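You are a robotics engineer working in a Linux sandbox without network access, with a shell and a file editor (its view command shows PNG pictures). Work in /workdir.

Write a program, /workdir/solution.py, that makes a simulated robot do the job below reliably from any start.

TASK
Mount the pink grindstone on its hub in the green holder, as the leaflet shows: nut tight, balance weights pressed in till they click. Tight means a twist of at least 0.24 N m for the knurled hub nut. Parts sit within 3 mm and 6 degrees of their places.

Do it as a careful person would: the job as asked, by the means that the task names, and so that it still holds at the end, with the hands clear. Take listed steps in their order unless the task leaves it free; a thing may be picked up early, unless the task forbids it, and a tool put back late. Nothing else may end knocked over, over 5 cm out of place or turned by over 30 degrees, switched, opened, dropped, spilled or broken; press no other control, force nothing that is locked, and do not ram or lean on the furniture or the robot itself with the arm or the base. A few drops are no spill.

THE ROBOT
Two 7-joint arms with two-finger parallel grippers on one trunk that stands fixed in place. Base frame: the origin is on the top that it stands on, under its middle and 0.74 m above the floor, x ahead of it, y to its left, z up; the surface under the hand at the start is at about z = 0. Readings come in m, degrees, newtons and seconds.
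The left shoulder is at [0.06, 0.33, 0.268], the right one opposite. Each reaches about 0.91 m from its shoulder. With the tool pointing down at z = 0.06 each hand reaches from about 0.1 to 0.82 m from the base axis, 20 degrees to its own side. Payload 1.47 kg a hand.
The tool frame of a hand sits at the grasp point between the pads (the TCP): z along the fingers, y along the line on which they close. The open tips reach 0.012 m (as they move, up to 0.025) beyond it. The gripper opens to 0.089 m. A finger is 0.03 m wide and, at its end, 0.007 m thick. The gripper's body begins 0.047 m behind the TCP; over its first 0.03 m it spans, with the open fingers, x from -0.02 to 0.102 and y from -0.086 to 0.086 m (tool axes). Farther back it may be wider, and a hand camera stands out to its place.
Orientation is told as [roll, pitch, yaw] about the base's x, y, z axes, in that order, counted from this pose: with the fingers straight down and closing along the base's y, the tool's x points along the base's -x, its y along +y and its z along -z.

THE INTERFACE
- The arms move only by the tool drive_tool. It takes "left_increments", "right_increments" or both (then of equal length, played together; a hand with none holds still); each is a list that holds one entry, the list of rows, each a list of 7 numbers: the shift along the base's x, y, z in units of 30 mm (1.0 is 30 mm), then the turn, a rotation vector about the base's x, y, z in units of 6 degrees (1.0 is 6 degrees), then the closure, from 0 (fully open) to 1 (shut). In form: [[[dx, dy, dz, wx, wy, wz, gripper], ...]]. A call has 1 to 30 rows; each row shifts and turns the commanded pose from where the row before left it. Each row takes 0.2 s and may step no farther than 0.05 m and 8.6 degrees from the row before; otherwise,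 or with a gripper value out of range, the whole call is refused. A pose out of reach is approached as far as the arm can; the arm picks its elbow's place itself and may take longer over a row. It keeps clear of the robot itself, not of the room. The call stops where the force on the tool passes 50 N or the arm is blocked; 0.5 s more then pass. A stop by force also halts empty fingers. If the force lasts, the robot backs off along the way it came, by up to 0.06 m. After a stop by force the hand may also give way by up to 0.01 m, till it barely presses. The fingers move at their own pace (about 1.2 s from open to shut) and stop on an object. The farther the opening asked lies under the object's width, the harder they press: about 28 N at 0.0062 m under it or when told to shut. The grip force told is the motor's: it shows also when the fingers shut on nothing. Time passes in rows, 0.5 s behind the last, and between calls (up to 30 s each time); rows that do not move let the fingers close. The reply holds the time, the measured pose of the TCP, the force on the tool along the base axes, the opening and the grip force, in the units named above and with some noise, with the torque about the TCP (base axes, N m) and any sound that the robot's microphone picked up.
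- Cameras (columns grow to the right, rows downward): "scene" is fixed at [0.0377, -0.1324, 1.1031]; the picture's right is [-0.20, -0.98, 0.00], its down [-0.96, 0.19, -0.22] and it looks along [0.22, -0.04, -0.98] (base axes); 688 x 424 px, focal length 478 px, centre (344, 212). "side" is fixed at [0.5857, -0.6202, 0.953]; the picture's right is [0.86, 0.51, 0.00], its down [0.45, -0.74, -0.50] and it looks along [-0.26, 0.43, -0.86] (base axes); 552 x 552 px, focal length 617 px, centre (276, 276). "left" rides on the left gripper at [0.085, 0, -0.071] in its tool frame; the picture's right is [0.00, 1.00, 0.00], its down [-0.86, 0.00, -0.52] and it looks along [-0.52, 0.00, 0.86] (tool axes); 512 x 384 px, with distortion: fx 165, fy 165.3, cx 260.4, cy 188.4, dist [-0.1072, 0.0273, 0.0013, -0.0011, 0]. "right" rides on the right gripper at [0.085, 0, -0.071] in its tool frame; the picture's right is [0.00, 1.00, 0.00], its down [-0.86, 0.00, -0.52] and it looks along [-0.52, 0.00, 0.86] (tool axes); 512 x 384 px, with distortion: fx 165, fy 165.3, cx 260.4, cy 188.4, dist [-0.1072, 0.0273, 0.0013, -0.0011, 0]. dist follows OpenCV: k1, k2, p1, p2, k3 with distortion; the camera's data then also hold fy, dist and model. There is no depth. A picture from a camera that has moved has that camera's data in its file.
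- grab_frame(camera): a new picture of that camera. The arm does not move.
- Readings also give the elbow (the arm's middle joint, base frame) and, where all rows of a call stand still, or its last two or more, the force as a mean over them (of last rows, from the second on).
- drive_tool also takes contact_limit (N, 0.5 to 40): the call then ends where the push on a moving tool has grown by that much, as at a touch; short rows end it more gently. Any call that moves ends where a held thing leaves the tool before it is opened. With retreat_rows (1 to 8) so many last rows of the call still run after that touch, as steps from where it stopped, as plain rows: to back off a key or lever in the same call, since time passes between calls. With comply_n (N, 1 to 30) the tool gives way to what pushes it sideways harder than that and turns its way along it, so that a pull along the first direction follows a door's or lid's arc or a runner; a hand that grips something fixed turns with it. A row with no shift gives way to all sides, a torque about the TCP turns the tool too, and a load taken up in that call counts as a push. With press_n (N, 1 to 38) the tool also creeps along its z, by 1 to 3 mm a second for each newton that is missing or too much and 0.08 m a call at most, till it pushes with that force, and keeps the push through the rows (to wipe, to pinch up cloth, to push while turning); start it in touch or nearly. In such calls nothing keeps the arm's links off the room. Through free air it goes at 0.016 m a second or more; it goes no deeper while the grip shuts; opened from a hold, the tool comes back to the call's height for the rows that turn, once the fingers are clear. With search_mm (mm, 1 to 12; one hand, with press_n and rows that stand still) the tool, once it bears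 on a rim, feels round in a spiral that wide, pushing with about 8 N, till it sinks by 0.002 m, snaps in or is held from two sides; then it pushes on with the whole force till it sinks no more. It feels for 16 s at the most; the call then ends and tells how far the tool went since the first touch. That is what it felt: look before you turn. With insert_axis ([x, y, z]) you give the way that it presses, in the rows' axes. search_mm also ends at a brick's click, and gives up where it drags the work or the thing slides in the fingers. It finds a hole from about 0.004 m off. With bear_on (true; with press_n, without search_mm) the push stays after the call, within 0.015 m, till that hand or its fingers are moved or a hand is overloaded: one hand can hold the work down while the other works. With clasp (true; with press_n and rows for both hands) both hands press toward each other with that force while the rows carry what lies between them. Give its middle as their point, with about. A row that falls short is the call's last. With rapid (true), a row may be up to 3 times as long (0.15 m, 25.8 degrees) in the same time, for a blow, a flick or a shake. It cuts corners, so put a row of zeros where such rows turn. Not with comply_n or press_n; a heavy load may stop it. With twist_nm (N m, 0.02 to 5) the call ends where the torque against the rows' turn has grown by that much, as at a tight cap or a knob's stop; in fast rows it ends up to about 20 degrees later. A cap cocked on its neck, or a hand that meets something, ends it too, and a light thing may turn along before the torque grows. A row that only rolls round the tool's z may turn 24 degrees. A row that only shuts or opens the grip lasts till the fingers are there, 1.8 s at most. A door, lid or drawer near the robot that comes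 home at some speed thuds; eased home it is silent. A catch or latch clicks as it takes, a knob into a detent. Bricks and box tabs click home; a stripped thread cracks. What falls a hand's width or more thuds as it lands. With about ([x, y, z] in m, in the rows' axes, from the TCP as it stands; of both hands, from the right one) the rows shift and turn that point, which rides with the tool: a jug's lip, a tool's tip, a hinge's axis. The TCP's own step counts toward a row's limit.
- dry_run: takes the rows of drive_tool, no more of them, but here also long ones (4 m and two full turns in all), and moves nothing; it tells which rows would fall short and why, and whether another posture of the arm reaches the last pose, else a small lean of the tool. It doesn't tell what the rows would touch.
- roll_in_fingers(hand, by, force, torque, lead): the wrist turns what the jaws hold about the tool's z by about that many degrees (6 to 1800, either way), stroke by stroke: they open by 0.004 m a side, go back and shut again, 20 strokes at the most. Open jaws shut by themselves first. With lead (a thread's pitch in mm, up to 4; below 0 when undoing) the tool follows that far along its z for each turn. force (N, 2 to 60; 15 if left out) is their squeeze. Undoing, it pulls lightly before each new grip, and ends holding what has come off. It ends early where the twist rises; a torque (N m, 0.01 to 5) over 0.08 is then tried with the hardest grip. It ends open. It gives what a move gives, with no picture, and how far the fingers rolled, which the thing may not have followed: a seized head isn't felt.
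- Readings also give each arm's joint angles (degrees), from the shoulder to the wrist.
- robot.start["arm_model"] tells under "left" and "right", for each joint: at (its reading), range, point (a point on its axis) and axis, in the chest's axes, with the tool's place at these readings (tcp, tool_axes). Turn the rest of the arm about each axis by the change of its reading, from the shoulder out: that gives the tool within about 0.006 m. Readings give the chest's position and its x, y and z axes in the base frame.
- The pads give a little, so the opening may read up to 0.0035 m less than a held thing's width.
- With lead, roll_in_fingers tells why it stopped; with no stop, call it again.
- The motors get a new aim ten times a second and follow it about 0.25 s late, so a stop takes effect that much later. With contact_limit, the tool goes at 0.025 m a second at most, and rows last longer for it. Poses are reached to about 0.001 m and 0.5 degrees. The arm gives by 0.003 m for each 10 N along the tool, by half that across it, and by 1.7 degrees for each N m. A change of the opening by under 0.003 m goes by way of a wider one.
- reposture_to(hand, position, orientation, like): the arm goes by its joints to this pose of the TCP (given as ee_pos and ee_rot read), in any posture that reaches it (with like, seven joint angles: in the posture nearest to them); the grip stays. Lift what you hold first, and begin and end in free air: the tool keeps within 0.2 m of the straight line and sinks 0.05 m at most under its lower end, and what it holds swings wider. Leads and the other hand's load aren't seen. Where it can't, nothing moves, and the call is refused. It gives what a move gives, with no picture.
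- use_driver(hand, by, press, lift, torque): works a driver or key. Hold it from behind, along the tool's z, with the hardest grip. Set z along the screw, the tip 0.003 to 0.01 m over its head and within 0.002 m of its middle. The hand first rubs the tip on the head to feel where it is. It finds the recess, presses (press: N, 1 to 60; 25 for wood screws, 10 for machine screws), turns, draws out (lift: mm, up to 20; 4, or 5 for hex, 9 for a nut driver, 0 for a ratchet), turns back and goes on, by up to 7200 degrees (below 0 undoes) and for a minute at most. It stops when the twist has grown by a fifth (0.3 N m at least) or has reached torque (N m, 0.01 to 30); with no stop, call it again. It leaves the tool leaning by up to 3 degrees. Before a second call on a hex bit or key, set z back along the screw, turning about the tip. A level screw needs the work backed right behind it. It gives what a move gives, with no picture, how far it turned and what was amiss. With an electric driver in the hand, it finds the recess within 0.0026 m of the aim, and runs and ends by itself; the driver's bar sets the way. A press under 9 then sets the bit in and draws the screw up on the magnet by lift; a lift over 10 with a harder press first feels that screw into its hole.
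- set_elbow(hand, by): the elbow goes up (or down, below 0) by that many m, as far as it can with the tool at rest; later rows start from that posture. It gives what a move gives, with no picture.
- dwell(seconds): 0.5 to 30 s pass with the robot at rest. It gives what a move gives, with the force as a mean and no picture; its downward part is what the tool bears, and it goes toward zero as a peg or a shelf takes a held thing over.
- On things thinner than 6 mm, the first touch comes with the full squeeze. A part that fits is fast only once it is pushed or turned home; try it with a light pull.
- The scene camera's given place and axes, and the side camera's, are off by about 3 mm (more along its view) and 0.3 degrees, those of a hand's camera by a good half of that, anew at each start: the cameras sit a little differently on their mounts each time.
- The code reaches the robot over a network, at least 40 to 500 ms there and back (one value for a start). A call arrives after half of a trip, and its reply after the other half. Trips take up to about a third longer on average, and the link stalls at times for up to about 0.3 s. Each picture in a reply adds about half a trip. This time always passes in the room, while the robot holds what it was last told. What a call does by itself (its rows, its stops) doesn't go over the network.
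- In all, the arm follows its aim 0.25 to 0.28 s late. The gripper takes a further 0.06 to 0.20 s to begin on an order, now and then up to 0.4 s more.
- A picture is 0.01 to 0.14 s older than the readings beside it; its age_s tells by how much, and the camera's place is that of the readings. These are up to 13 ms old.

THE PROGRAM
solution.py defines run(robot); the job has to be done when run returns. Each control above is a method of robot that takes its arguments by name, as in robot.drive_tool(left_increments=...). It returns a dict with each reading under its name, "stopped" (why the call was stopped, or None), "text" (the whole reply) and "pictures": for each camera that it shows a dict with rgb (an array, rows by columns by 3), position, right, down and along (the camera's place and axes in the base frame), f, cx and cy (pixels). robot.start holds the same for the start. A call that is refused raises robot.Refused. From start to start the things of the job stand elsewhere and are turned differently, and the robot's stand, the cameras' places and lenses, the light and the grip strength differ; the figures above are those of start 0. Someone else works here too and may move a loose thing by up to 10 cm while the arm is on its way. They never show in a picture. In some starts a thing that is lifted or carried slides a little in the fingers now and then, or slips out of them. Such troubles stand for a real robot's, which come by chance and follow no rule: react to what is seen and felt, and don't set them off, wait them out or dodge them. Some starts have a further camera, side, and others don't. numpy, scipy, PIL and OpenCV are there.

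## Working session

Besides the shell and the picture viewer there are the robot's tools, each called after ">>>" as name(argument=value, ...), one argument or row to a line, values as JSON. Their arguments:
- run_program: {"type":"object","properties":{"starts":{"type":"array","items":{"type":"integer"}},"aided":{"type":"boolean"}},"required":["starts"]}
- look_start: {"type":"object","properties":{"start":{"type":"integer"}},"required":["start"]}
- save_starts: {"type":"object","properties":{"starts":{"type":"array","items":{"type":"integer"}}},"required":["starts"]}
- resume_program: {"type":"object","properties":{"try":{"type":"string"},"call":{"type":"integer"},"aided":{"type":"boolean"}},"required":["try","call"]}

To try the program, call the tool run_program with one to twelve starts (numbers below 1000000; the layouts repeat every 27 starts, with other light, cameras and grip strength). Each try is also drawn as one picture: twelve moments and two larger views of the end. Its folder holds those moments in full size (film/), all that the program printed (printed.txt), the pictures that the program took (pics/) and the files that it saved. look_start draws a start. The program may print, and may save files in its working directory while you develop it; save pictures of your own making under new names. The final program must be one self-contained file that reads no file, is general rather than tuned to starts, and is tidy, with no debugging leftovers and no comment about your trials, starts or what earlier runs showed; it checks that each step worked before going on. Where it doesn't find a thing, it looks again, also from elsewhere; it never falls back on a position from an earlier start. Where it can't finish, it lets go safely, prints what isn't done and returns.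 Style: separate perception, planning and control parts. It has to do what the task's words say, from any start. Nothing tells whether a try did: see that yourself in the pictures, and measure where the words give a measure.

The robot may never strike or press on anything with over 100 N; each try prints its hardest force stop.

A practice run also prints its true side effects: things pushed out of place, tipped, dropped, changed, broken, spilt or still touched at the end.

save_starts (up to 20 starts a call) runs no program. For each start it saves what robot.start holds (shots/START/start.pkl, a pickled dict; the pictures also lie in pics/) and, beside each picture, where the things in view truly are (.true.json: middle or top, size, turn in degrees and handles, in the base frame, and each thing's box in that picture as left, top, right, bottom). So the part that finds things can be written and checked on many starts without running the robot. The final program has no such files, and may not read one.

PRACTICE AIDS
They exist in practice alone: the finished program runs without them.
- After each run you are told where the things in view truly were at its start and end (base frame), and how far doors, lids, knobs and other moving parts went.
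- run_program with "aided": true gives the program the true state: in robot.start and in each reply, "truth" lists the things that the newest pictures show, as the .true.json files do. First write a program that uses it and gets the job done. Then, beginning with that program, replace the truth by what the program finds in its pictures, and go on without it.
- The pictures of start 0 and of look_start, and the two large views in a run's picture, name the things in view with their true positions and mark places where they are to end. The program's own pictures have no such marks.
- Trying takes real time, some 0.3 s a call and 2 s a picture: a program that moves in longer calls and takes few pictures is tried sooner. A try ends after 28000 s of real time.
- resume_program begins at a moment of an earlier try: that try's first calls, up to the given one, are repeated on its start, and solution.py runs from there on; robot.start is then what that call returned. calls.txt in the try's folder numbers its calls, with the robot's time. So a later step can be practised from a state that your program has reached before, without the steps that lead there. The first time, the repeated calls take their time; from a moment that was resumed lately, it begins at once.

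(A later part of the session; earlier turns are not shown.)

>>> run_program(
  starts=[298,299,300,301,302,303,304,305,306,307,308,309],
)

```text
start 298: the program ran to its end; ended at 815 s after 421 calls; force stops 0; side effects: none; picture: runs/059_start298/film.png
truly, at the start (base frame, m): wheel hub middle [0.203, 0.4, 0.035], turned -172.0 degrees; blue card blotter middle [0.176, 0.211, 0.021], turned -112.0 degrees; pink grindstone middle [0.233, -0.278, 0.038], turned -113.0 degrees; blue card blotter middle [0.14, 0.122, 0.021], turned -112.0 degrees; outer flange middle [0.304, 0.023, 0.006], turned 25.0 degrees; knurled hub nut middle [0.337, -0.124, 0.01], turned 72.0 degrees; brass balance weight middle [0.139, -0.068, 0.012], turned -166.0 degrees; brass balance weight middle [0.217, 0.049, 0.012], turned 154.0 degrees; brass balance weight middle [0.405, -0.086, 0.012], turned 151.0 degrees; leaflet middle [0.539, -0.077, 0.133], turned -86.0 degrees; wheel rest middle [0.233, -0.278, 0.019], turned -113.0 degrees; blotter board middle [0.158, 0.167, 0.013], turned -112.0 degrees; weight block middle [0.155, -0.31, 0.007], turned -90.0 degrees
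truly, at the end (base frame, m): wheel hub middle [0.23, -0.075, 0.066], turned 90.0 degrees; blue card blotter middle [0.23, -0.075, 0.073], turned -173.0 degrees; pink grindstone middle [0.23, -0.075, 0.065], turned -103.0 degrees; blue card blotter middle [0.23, -0.075, 0.056], turned -126.0 degrees; outer flange middle [0.23, -0.075, 0.08], turned 25.0 degrees; knurled hub nut middle [0.23, -0.075, 0.095], turned 58.0 degrees; brass balance weight middle [0.239, -0.095, 0.091], turned -51.0 degrees; brass balance weight middle [0.243, -0.058, 0.091], turned 45.0 degrees; brass balance weight middle [0.208, -0.073, 0.091], turned 147.0 degrees; wheel rest middle [0.233, -0.278, 0.019], turned -112.0 degrees; weight block middle [0.155, -0.31, 0.007], turned -90.0 degrees; blotter board middle [0.158, 0.167, 0.013], turned -112.0 degrees
Done: hub into the holder.
Done: first blotter on.
Done: stone on.
Done: second blotter on.
Done: outer flange on.
Done: nut on the stud.
Done: nut tight.
Setback: the weight is no longer where it was seen.
Done: first weight in.
Done: second weight in.
Setback: the weight first had to be moved to where there is more room.
Done: third weight in.

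start 299: the program ran to its end; ended at 896 s after 437 calls; force stops 0; side effects: none; picture: runs/059_start299/film.png
truly, at the start (base frame, m): wheel hub middle [0.421, -0.044, 0.035], turned -145.0 degrees; blue card blotter middle [0.293, 0.267, 0.021], turned -61.0 degrees; pink grindstone middle [0.362, -0.323, 0.038], turned -106.0 degrees; blue card blotter middle [0.339, 0.183, 0.021], turned -61.0 degrees; outer flange middle [0.188, 0.202, 0.006], turned 58.0 degrees; knurled hub nut middle [0.304, 0.074, 0.01], turned 124.0 degrees; brass balance weight middle [0.219, -0.182, 0.012], turned 92.0 degrees; brass balance weight middle [0.31, -0.182, 0.012], turned -170.0 degrees; brass balance weight middle [0.239, -0.095, 0.012], turned 129.0 degrees; wheel rest middle [0.362, -0.323, 0.019], turned -106.0 degrees; weight block middle [0.255, -0.31, 0.007], turned -90.0 degrees; leaflet middle [0.634, -0.065, 0.133], turned -84.0 degrees; blotter board middle [0.316, 0.225, 0.013], turned -61.0 degrees; black crate middle [0.67, -0.485, 0.052], turned -87.0 degrees
truly, at the end (base frame, m): wheel hub middle [0.33, -0.075, 0.066], turned -92.0 degrees; blue card blotter middle [0.33, -0.075, 0.056], turned -80.0 degrees; pink grindstone middle [0.33, -0.075, 0.065], turned -105.0 degrees; blue card blotter middle [0.33, -0.075, 0.073], turned -77.0 degrees; outer flange middle [0.33, -0.075, 0.08], turned 27.0 degrees; knurled hub nut middle [0.33, -0.075, 0.095], turned 90.0 degrees; brass balance weight middle [0.342, -0.057, 0.091], turned 102.0 degrees; brass balance weight middle [0.34, -0.095, 0.091], turned -166.0 degrees; brass balance weight middle [0.309, -0.074, 0.091], turned 110.0 degrees; blotter board middle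 [0.316, 0.225, 0.013], turned -61.0 degrees; weight block middle [0.255, -0.31, 0.007], turned -90.0 degrees
Done: hub into the holder.
Done: first blotter on.
Done: stone on.
Done: second blotter on.
Done: outer flange on.
Done: nut on the stud.
Done: nut tight.
Setback: a weight nearby did not show where it was seen.
Done: first weight in.
Done: second weight in.
Setback: the weight first had to be moved to where there is more room.
Done: third weight in.

start 300: the program ran to its end; ended at 745 s after 398 calls; force stops 0; side effects: none; picture: runs/059_start300/film.png
truly, at the start (base frame, m): wheel hub middle [0.22, 0.332, 0.035], turned 68.0 degrees; blue card blotter middle [0.417, 0.322, 0.021], turned -116.0 degrees; pink grindstone middle [0.352, -0.205, 0.038], turned -122.0 degrees; blue card blotter middle [0.376, 0.235, 0.021], turned -116.0 degrees; outer flange middle [0.329, 0.069, 0.006], turned -167.0 degrees; knurled hub nut middle [0.109, -0.139, 0.01], turned 11.0 degrees; brass balance weight middle [0.243, -0.005, 0.012], turned 71.0 degrees; brass balance weight middle [0.184, -0.115, 0.012], turned 120.0 degrees; brass balance weight middle [0.346, -0.35, 0.012], turned 64.0 degrees; leaflet middle [0.596, -0.073, 0.133], turned -92.0 degrees; blotter board middle [0.396, 0.278, 0.013], turned -116.0 degrees; wheel rest middle [0.352, -0.205, 0.019], turned -122.0 degrees; weight block middle [0.255, -0.31, 0.007], turned -90.0 degrees
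truly, at the end (base frame, m): wheel hub middle [0.33, -0.075, 0.066], turned -2.0 degrees; blue card blotter middle [0.33, -0.075, 0.073], turned 137.0 degrees; pink grindstone middle [0.33, -0.075, 0.065], turned -113.0 degrees; blue card blotter middle [0.33, -0.075, 0.056], turned -134.0 degrees; outer flange middle [0.33, -0.075, 0.08], turned 176.0 degrees; knurled hub nut middle [0.33, -0.075, 0.095], turned -7.0 degrees; brass balance weight middle [0.31, -0.085, 0.091], turned 123.0 degrees; brass balance weight middle [0.332, -0.054, 0.091], turned -174.0 degrees; brass balance weight middle [0.348, -0.088, 0.091], turned 25.0 degrees; weight block middle [0.255, -0.31, 0.007], turned -90.0 degrees; wheel rest middle [0.352, -0.205, 0.019], turned -122.0 degrees; blotter board middle [0.396, 0.278, 0.013], turned -116.0 degrees; leaflet middle [0.596, -0.073, 0.133], turned -92.0 degrees
Setback: the hub is no longer where it was seen.
Done: hub into the holder.
Done: first blotter on.
Done: stone on.
Done: second blotter on.
Done: outer flange on.
Done: nut on the stud.
Done: nut tight.
Done: first weight in.
Done: second weight in.
Done: third weight in.

start 301: the program ran to its end; ended at 802 s after 388 calls; force stops 0; side effects: none; picture: runs/059_start301/film.png
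truly, at the start (base frame, m): wheel hub middle [0.247, 0.367, 0.035], turned 60.0 degrees; blue card blotter middle [0.408, 0.318, 0.021], turned -87.0 degrees; pink grindstone middle [0.335, -0.221, 0.038], turned -74.0 degrees; blue card blotter middle [0.413, 0.222, 0.021], turned -87.0 degrees; outer flange middle [0.183, 0.08, 0.006], turned 33.0 degrees; knurled hub nut middle [0.315, 0.043, 0.01], turned -157.0 degrees; brass balance weight middle [0.2, -0.411, 0.012], turned 138.0 degrees; brass balance weight middle [0.405, -0.37, 0.012], turned 67.0 degrees; brass balance weight middle [0.105, -0.225, 0.012], turned -14.0 degrees; leaflet middle [0.631, -0.075, 0.133], turned -98.0 degrees; weight block middle [0.255, -0.31, 0.007], turned -90.0 degrees; wheel rest middle [0.335, -0.221, 0.019], turned -74.0 degrees; black crate middle [0.67, -0.485, 0.052], turned -87.0 degrees; blotter board middle [0.41, 0.27, 0.013], turned -87.0 degrees
truly, at the end (base frame, m): wheel hub middle [0.33, -0.075, 0.066], turned 2.0 degrees; blue card blotter middle [0.33, -0.075, 0.073], turned -119.0 degrees; pink grindstone middle [0.33, -0.075, 0.065], turned -74.0 degrees; blue card blotter middle [0.33, -0.075, 0.056], turned -161.0 degrees; outer flange middle [0.33, -0.075, 0.08], turned 2.0 degrees; knurled hub nut middle [0.33, -0.075, 0.095], turned 174.0 degrees; brass balance weight middle [0.349, -0.063, 0.091], turned -160.0 degrees; brass balance weight middle [0.311, -0.065, 0.091], turned -172.0 degrees; brass balance weight middle [0.331, -0.097, 0.091], turned -117.0 degrees; blotter board middle [0.41, 0.27, 0.013], turned -87.0 degrees; weight block middle [0.255, -0.31, 0.007], turned -90.0 degrees; wheel rest middle [0.335, -0.221, 0.019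], turned -74.0 degrees
Setback: the hub slipped out of the left hand.
Done: hub into the holder.
Done: first blotter on.
Done: stone on.
Done: second blotter on.
Done: outer flange on.
Done: nut on the stud.
Done: nut tight.
Done: first weight in.
Done: second weight in.
Done: third weight in.

start 302: the program ran to its end; ended at 745 s after 387 calls; force stops 0; side effects: none; picture: runs/059_start302/film.png
truly, at the start (base frame, m): wheel hub middle [0.256, -0.047, 0.035], turned -19.0 degrees; blue card blotter middle [0.171, 0.128, 0.021], turned -73.0 degrees; pink grindstone middle [0.563, -0.324, 0.038], turned -17.0 degrees; blue card blotter middle [0.198, 0.036, 0.021], turned -73.0 degrees; outer flange middle [0.122, -0.032, 0.006], turned -5.0 degrees; knurled hub nut middle [0.19, -0.123, 0.01], turned 6.0 degrees; brass balance weight middle [0.494, -0.129, 0.012], turned -71.0 degrees; brass balance weight middle [0.343, -0.047, 0.012], turned -32.0 degrees; brass balance weight middle [0.412, -0.073, 0.012], turned 11.0 degrees; leaflet middle [0.587, 0.044, 0.133], turned -47.0 degrees; weight block middle [0.47, -0.393, 0.007], turned -45.0 degrees; wheel rest middle [0.563, -0.324, 0.019], turned -17.0 degrees; blotter board middle [0.185, 0.082, 0.013], turned -73.0 degrees
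truly, at the end (base frame, m): wheel hub middle [0.357, -0.173, 0.066], turned -47.0 degrees; blue card blotter middle [0.357, -0.174, 0.056], turned -150.0 degrees; pink grindstone middle [0.357, -0.174, 0.065], turned -29.0 degrees; blue card blotter middle [0.357, -0.173, 0.073], turned -121.0 degrees; outer flange middle [0.357, -0.173, 0.08], turned 39.0 degrees; knurled hub nut middle [0.357, -0.173, 0.095], turned -11.0 degrees; brass balance weight middle [0.336, -0.177, 0.091], turned -77.0 degrees; brass balance weight middle [0.365, -0.153, 0.091], turned -54.0 degrees; brass balance weight middle [0.371, -0.19, 0.091], turned -101.0 degrees; blotter board middle [0.185, 0.082, 0.013], turned -73.0 degrees; weight block middle [0.47, -0.393, 0.007], turned -45.0 degrees; wheel rest middle [0.563, -0.324, 0.019], turned -18.0 degrees
Done: hub into the holder.
Done: first blotter on.
Done: stone on.
Done: second blotter on.
Done: outer flange on.
Done: nut on the stud.
Done: nut tight.
Done: first weight in.
Done: second weight in.
Done: third weight in.

start 303: the program ran to its end; ended at 842 s after 454 calls; force stops 0; side effects: none; picture: runs/059_start303/film.png
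truly, at the start (base frame, m): wheel hub middle [0.443, -0.076, 0.035], turned 82.0 degrees; blue card blotter middle [0.289, 0.267, 0.021], turned -123.0 degrees; pink grindstone middle [0.406, -0.228, 0.038], turned -92.0 degrees; blue card blotter middle [0.237, 0.187, 0.021], turned -123.0 degrees; outer flange middle [0.381, 0.051, 0.006], turned 39.0 degrees; knurled hub nut middle [0.221, -0.203, 0.01], turned 10.0 degrees; brass balance weight middle [0.153, -0.167, 0.012], turned 49.0 degrees; brass balance weight middle [0.304, -0.345, 0.012], turned -87.0 degrees; brass balance weight middle [0.191, -0.088, 0.012], turned 72.0 degrees; wheel rest middle [0.406, -0.228, 0.019], turned -92.0 degrees; leaflet middle [0.64, -0.025, 0.133], turned -92.0 degrees; weight block middle [0.255, -0.31, 0.007], turned -90.0 degrees; blotter board middle [0.263, 0.227, 0.013], turned -123.0 degrees
truly, at the end (base frame, m): wheel hub middle [0.33, -0.075, 0.066], turned 88.0 degrees; blue card blotter middle [0.33, -0.075, 0.056], turned -155.0 degrees; pink grindstone middle [0.33, -0.075, 0.065], turned -83.0 degrees; blue card blotter middle [0.33, -0.075, 0.073], turned 175.0 degrees; outer flange middle [0.33, -0.075, 0.08], turned 52.0 degrees; knurled hub nut middle [0.33, -0.075, 0.095], turned -20.0 degrees; brass balance weight middle [0.347, -0.089, 0.091], turned -28.0 degrees; brass balance weight middle [0.333, -0.054, 0.091], turned -6.0 degrees; brass balance weight middle [0.309, -0.084, 0.091], turned 78.0 degrees; blotter board middle [0.264, 0.227, 0.013], turned -123.0 degrees; weight block middle [0.255, -0.31, 0.007], turned -90.0 degrees; wheel rest middle [0.406, -0.228, 0.019], turned -91.0 degrees
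Done: hub into the holder.
Done: first blotter on.
Done: stone on.
Done: second blotter on.
Done: outer flange on.
Done: nut on the stud.
Done: nut tight.
Done: first weight in.
Done: second weight in.
Setback: the weight is no longer where it was seen.
Setback: the weight first had to be moved to where there is more room.
Done: third weight in.

start 304: the program ran to its end; ended at 891 s after 413 calls; force stops 0; side effects: none; picture: runs/059_start304/film.png
truly, at the start (base frame, m): wheel hub middle [0.441, 0.088, 0.035], turned 70.0 degrees; blue card blotter middle [0.477, 0.292, 0.021], turned -125.0 degrees; pink grindstone middle [0.399, -0.308, 0.038], turned -86.0 degrees; blue card blotter middle [0.422, 0.213, 0.021], turned -125.0 degrees; outer flange middle [0.183, 0.081, 0.006], turned 56.0 degrees; knurled hub nut middle [0.461, -0.075, 0.01], turned -66.0 degrees; brass balance weight middle [0.416, -0.028, 0.012], turned 163.0 degrees; brass balance weight middle [0.346, -0.205, 0.012], turned 1.0 degrees; brass balance weight middle [0.425, -0.139, 0.012], turned -45.0 degrees; blotter board middle [0.45, 0.252, 0.013], turned -125.0 degrees; wheel rest middle [0.399, -0.308, 0.019], turned -86.0 degrees; weight block middle [0.255, -0.31, 0.007], turned -90.0 degrees; leaflet middle [0.647, -0.057, 0.133], turned -90.0 degrees
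truly, at the end (base frame, m): wheel hub middle [0.33, -0.075, 0.066], turned -2.0 degrees; blue card blotter middle [0.33, -0.075, 0.073], turned -157.0 degrees; pink grindstone middle [0.33, -0.075, 0.065], turned -81.0 degrees; blue card blotter middle [0.33, -0.075, 0.056], turned -139.0 degrees; outer flange middle [0.33, -0.075, 0.08], turned 9.0 degrees; knurled hub nut middle [0.33, -0.075, 0.095], turned -113.0 degrees; brass balance weight middle [0.309, -0.067, 0.091], turned -67.0 degrees; brass balance weight middle [0.333, -0.096, 0.091], turned 11.0 degrees; brass balance weight middle [0.347, -0.061, 0.091], turned 25.0 degrees; weight block middle [0.255, -0.31, 0.007], turned -90.0 degrees; wheel rest middle [0.4, -0.307, 0.019], turned -86.0 degrees; blotter board middle [0.45, 0.252, 0.013], turned -125.0 degrees
Done: hub into the holder.
Done: first blotter on.
Done: stone on.
Done: second blotter on.
Done: outer flange on.
Setback: the nut is no longer where it was seen.
Done: nut on the stud.
Done: nut tight.
Done: first weight in.
Done: second weight in.
Done: third weight in.

start 305: the program ran to its end; ended at 697 s after 383 calls; force stops 0; side effects: none; picture: runs/059_start305/film.png
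truly, at the start (base frame, m): wheel hub middle [0.359, 0.399, 0.035], turned 25.0 degrees; blue card blotter middle [0.262, 0.235, 0.021], turned -108.0 degrees; pink grindstone middle [0.323, -0.284, 0.038], turned -88.0 degrees; blue card blotter middle [0.233, 0.144, 0.021], turned -108.0 degrees; outer flange middle [0.169, 0.038, 0.006], turned 19.0 degrees; knurled hub nut middle [0.182, -0.184, 0.01], turned -146.0 degrees; brass balance weight middle [0.178, -0.117, 0.012], turned 119.0 degrees; brass balance weight middle [0.339, -0.174, 0.012], turned 121.0 degrees; brass balance weight middle [0.43, -0.298, 0.012], turned 166.0 degrees; wheel rest middle [0.323, -0.284, 0.019], turned -88.0 degrees; weight block middle [0.255, -0.31, 0.007], turned -90.0 degrees; leaflet middle [0.644, -0.066, 0.133], turned -98.0 degrees; blotter board middle [0.248, 0.19, 0.013], turned -108.0 degrees
truly, at the end (base frame, m): wheel hub middle [0.33, -0.075, 0.066], turned 2.0 degrees; blue card blotter middle [0.33, -0.075, 0.056], turned -90.0 degrees; pink grindstone middle [0.33, -0.075, 0.065], turned -86.0 degrees; blue card blotter middle [0.33, -0.075, 0.073], turned -118.0 degrees; outer flange middle [0.33, -0.075, 0.08], turned 6.0 degrees; knurled hub nut middle [0.33, -0.075, 0.095], turned -132.0 degrees; brass balance weight middle [0.347, -0.062, 0.091], turned 142.0 degrees; brass balance weight middle [0.332, -0.097, 0.091], turned 131.0 degrees; brass balance weight middle [0.31, -0.066, 0.091], turned -98.0 degrees; weight block middle [0.255, -0.31, 0.007], turned -90.0 degrees; wheel rest middle [0.323, -0.284, 0.019], turned -88.0 degrees; blotter board middle [0.248, 0.19, 0.013], turned -108.0 degrees
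Done: hub into the holder.
Done: first blotter on.
Done: stone on.
Done: second blotter on.
Done: outer flange on.
Done: nut on the stud.
Done: nut tight.
Done: first weight in.
Done: second weight in.
Done: third weight in.

start 306: the program ran to its end; ended at 793 s after 364 calls; force stops 0; side effects: none; picture: runs/059_start306/film.png
truly, at the start (base frame, m): wheel hub middle [0.294, -0.062, 0.035], turned -104.0 degrees; blue card blotter middle [0.144, 0.092, 0.021], turned -31.0 degrees; pink grindstone middle [0.525, -0.268, 0.038], turned -62.0 degrees; blue card blotter middle [0.226, 0.042, 0.021], turned -31.0 degrees; outer flange middle [0.207, -0.186, 0.006], turned -121.0 degrees; knurled hub nut middle [0.594, -0.334, 0.01], turned -158.0 degrees; brass balance weight middle [0.285, -0.323, 0.012], turned -103.0 degrees; brass balance weight middle [0.274, -0.23, 0.012], turned -8.0 degrees; brass balance weight middle [0.437, -0.128, 0.012], turned 101.0 degrees; leaflet middle [0.534, 0.056, 0.133], turned -49.0 degrees; weight block middle [0.47, -0.393, 0.007], turned -45.0 degrees; wheel rest middle [0.525, -0.268, 0.019], turned -62.0 degrees; blotter board middle [0.185, 0.067, 0.013], turned -31.0 degrees
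truly, at the end (base frame, m): wheel hub middle [0.357, -0.173, 0.066], turned -137.0 degrees; blue card blotter middle [0.357, -0.173, 0.056], turned -62.0 degrees; pink grindstone middle [0.357, -0.173, 0.065], turned -92.0 degrees; blue card blotter middle [0.357, -0.174, 0.073], turned -109.0 degrees; outer flange middle [0.357, -0.174, 0.08], turned -123.0 degrees; knurled hub nut middle [0.357, -0.173, 0.095], turned -176.0 degrees; brass balance weight middle [0.377, -0.164, 0.091], turned -107.0 degrees; brass balance weight middle [0.356, -0.195, 0.091], turned 49.0 degrees; brass balance weight middle [0.339, -0.162, 0.091], turned -143.0 degrees; blotter board middle [0.185, 0.067, 0.013], turned -31.0 degrees
Done: hub into the holder.
Done: first blotter on.
Done: stone on.
Done: second blotter on.
Done: outer flange on.
Done: nut on the stud.
Done: nut tight.
Done: first weight in.
Done: second weight in.
Done: third weight in.

start 307: the program ran to its end; ended at 748 s after 397 calls; force stops 0; side effects: none; picture: runs/059_start307/film.png
truly, at the start (base frame, m): wheel hub middle [0.203, 0.226, 0.035], turned -147.0 degrees; blue card blotter middle [0.433, 0.235, 0.021], turned -104.0 degrees; pink grindstone middle [0.369, -0.309, 0.038], turned -99.0 degrees; blue card blotter middle [0.41, 0.142, 0.021], turned -104.0 degrees; outer flange middle [0.279, 0.067, 0.006], turned -123.0 degrees; knurled hub nut middle [0.13, -0.104, 0.01], turned -11.0 degrees; brass balance weight middle [0.21, -0.262, 0.012], turned 159.0 degrees; brass balance weight middle [0.32, -0.198, 0.012], turned -134.0 degrees; brass balance weight middle [0.179, -0.137, 0.012], turned -69.0 degrees; leaflet middle [0.634, -0.068, 0.133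], turned -94.0 degrees; wheel rest middle [0.369, -0.309, 0.019], turned -99.0 degrees; blotter board middle [0.422, 0.189, 0.013], turned -104.0 degrees; weight block middle [0.255, -0.31, 0.007], turned -90.0 degrees
truly, at the end (base frame, m): wheel hub middle [0.33, -0.075, 0.066], turned 178.0 degrees; blue card blotter middle [0.33, -0.075, 0.056], turned -52.0 degrees; pink grindstone middle [0.33, -0.075, 0.065], turned -95.0 degrees; blue card blotter middle [0.33, -0.075, 0.073], turned -121.0 degrees; outer flange middle [0.33, -0.075, 0.08], turned -139.0 degrees; knurled hub nut middle [0.33, -0.075, 0.095], turned -27.0 degrees; brass balance weight middle [0.316, -0.059, 0.091], turned -178.0 degrees; brass balance weight middle [0.323, -0.096, 0.091], turned -155.0 degrees; brass balance weight middle [0.352, -0.071, 0.091], turned -75.0 degrees; weight block middle [0.255, -0.31, 0.007], turned -90.0 degrees; wheel rest middle [0.369, -0.309, 0.019], turned -99.0 degrees
Done: hub into the holder.
Done: first blotter on.
Done: stone on.
Done: second blotter on.
Done: outer flange on.
Done: nut on the stud.
Done: nut tight.
Done: first weight in.
Done: second weight in.
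Done: third weight in.

start 308: the program ran to its end; ended at 749 s after 386 calls; force stops 0; side effects: none; picture: runs/059_start308/film.png
truly, at the start (base frame, m): wheel hub middle [0.285, 0.159, 0.035], turned -95.0 degrees; blue card blotter middle [0.225, 0.03, 0.021], turned -25.0 degrees; pink grindstone middle [0.565, -0.278, 0.038], turned -47.0 degrees; blue card blotter middle [0.312, -0.01, 0.021], turned -25.0 degrees; outer flange middle [0.236, -0.213, 0.006], turned 66.0 degrees; knurled hub nut middle [0.589, -0.396, 0.01], turned -125.0 degrees; brass balance weight middle [0.194, -0.158, 0.012], turned 142.0 degrees; brass balance weight middle [0.457, -0.556, 0.012], turned -136.0 degrees; brass balance weight middle [0.316, -0.391, 0.012], turned 146.0 degrees; leaflet middle [0.581, 0.042, 0.133], turned -39.0 degrees; blotter board middle [0.269, 0.01, 0.013], turned -25.0 degrees; weight block middle [0.47, -0.393, 0.007], turned -45.0 degrees; wheel rest middle [0.565, -0.278, 0.019], turned -47.0 degrees
truly, at the end (base frame, m): wheel hub middle [0.357, -0.174, 0.066], turned 135.0 degrees; blue card blotter middle [0.356, -0.174, 0.073], turned -86.0 degrees; pink grindstone middle [0.357, -0.174, 0.065], turned -51.0 degrees; blue card blotter middle [0.356, -0.174, 0.056], turned -10.0 degrees; outer flange middle [0.356, -0.173, 0.08], turned 96.0 degrees; knurled hub nut middle [0.357, -0.174, 0.095], turned -135.0 degrees; brass balance weight middle [0.378, -0.171, 0.091], turned 151.0 degrees; brass balance weight middle [0.344, -0.156, 0.091], turned -22.0 degrees; brass balance weight middle [0.347, -0.193, 0.091], turned 48.0 degrees; blotter board middle [0.269, 0.01, 0.013], turned -25.0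 degrees; weight block middle [0.47, -0.393, 0.007], turned -45.0 degrees; leaflet middle [0.581, 0.042, 0.133], turned -39.0 degrees; wheel rest middle [0.565, -0.278, 0.019], turned -46.0 degrees
Done: hub into the holder.
Done: first blotter on.
Done: stone on.
Done: second blotter on.
Done: outer flange on.
Done: nut on the stud.
Done: nut tight.
Done: first weight in.
Done: second weight in.
Done: third weight in.

start 309: the program ran to its end; ended at 927 s after 519 calls; force stops 0; side effects: none; picture: runs/059_start309/film.png
truly, at the start (base frame, m): wheel hub middle [0.067, -0.199, 0.035], turned 93.0 degrees; blue card blotter middle [0.183, 0.001, 0.021], turned -29.0 degrees; pink grindstone middle [0.487, -0.297, 0.038], turned -61.0 degrees; blue card blotter middle [0.267, -0.046, 0.021], turned -29.0 degrees; outer flange middle [0.118, -0.091, 0.006], turned -81.0 degrees; knurled hub nut middle [0.288, -0.336, 0.01], turned -94.0 degrees; brass balance weight middle [0.452, -0.068, 0.012], turned -43.0 degrees; brass balance weight middle [0.483, -0.103, 0.012], turned -165.0 degrees; brass balance weight middle [0.435, -0.519, 0.012], turned 161.0 degrees; leaflet middle [0.518, 0.079, 0.133], turned -41.0 degrees; blotter board middle [0.225, -0.022, 0.013], turned -29.0 degrees; wheel rest middle [0.487, -0.297, 0.019], turned -61.0 degrees
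truly, at the end (base frame, m): wheel hub middle [0.357, -0.173, 0.066], turned 43.0 degrees; blue card blotter middle [0.357, -0.173, 0.073], turned -57.0 degrees; pink grindstone middle [0.357, -0.174, 0.065], turned -69.0 degrees; blue card blotter middle [0.357, -0.173, 0.056], turned -13.0 degrees; outer flange middle [0.357, -0.173, 0.08], turned -22.0 degrees; knurled hub nut middle [0.357, -0.173, 0.095], turned -78.0 degrees; brass balance weight middle [0.344, -0.156, 0.091], turned 8.0 degrees; brass balance weight middle [0.379, -0.17, 0.091], turned -158.0 degrees; brass balance weight middle [0.349, -0.194, 0.091], turned -159.0 degrees
Done: hub into the holder.
Done: first blotter on.
Done: stone on.
Done: second blotter on.
Done: outer flange on.
Done: nut on the stud.
Done: nut tight.
Setback: the weight slipped out of the right hand.
Done: first weight in.
Done: second weight in.
Setback: the weight first had to be moved to where there is more room.
Done: third weight in.
```

```bash
cd /workdir; cp solution.py w/solution_059.py; cp -r src w/src_bak_059; ls runs/059_start309; grep -n -i "twist_nm\|roll_in" runs/059_start309/calls.txt | cut -c1-260 | tail -12; grep -n "def tighten" -A40 solution.py | head -90
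```

```text
calls.txt
film
film.png
pics
printed.txt
solution.py
297:297 519.5 s roll_in_fingers
298:298 582.2 s roll_in_fingers
299:299 618.5 s roll_in_fingers
2492:    def tighten_nut(self):
2493-        """Rolls the nut down; the lesser torque is for fingers that slip before the greater one."""
2494-        rig, nut = self.rig, self.bench.stack("nut")[0]
2495-        held, _ = next(grips(nut))
2496-        stance = self.pilot.reach_any([
2497-            replace(stance, cost=stance.cost + abs(stance.joints[6]) / 200)
2498-            for hand in HANDS for stance in self.planner.placings(hand, held, self.on_axis(NUT_SEAT)(held))])
2499-        if not stance:
2500-            raise Trouble("no hand gets over the nut")
2501-        hand = stance.hand
2502-        rig.set_opening(hand, nut.shape.grip_width + JAW_ROOM)
2503-        rig.align(hand, nut.foot - stance.rotation @ held.foot, stance.rotation, speed=0.025, contact_limit=5)
2504-        self.nut_is_tight = any(rig.screw(hand, torque) for torque in NUT_TORQUES)
2505-        nut.foot[2] = max((rig.position(hand) + rig.rotation(hand) @ held.foot)[2], NUT_SEAT)
2506-        self.handler.withdraw(hand)
2507-
2508-    def inspect_nut(self):
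2509-        """Whether the tight nut bears on the flange; the flange's holes are found in the same views."""
2510-        views, nut = self.scout.circle_stack(3), self.bench.stack("nut")[0]
2511-        seen, _ = fit_stacked(views, "nut", self.bench.holder.origin, spaced(NUT_SEAT, STUD_TOP, 0.003))
2512-        nut.foot[2] = max(seen.foot[2], NUT_SEAT)
2513-        holes, clearness = find_holes(views, self.bench.stack("flange")[0])
2514-        self.empty_holes = list(holes * [1, 1, 0] + WEIGHT_SEAT * UP)
2515-        return self.nut_is_tight and nut.foot[2] < NUT_SEAT + 0.0025 and clearness > 0.1
2516-
2517-    def mount_weight(self):
2518-        """A weight that does not go in may be held aslant or upside down; it is laid down to be taken up afresh."""
2519-        handler = self.handler
2520-        self.rig.sounds.clear()
2521-        hand = handler.fetch("weight", self.in_holes)
2522-        for search_mm in (3, 4, 5):
2523-            seat = handler.bring(hand, self.in_holes, NUT_SEAT)
2524-            if handler.feel_in(hand, seat, 10, search_mm):
2525-                handler.release(hand)
2526-                return
2527-            handler.lift(hand)
2528-        handler.lay_aside(hand, (50, 0))
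2529-        raise Setback("the weight did not go into its hole")
2530-
2531-    def inspect_weight(self):
2532-        """Whether a further weight stands in a hole and has clicked; it is pressed home if it has not yet."""
```

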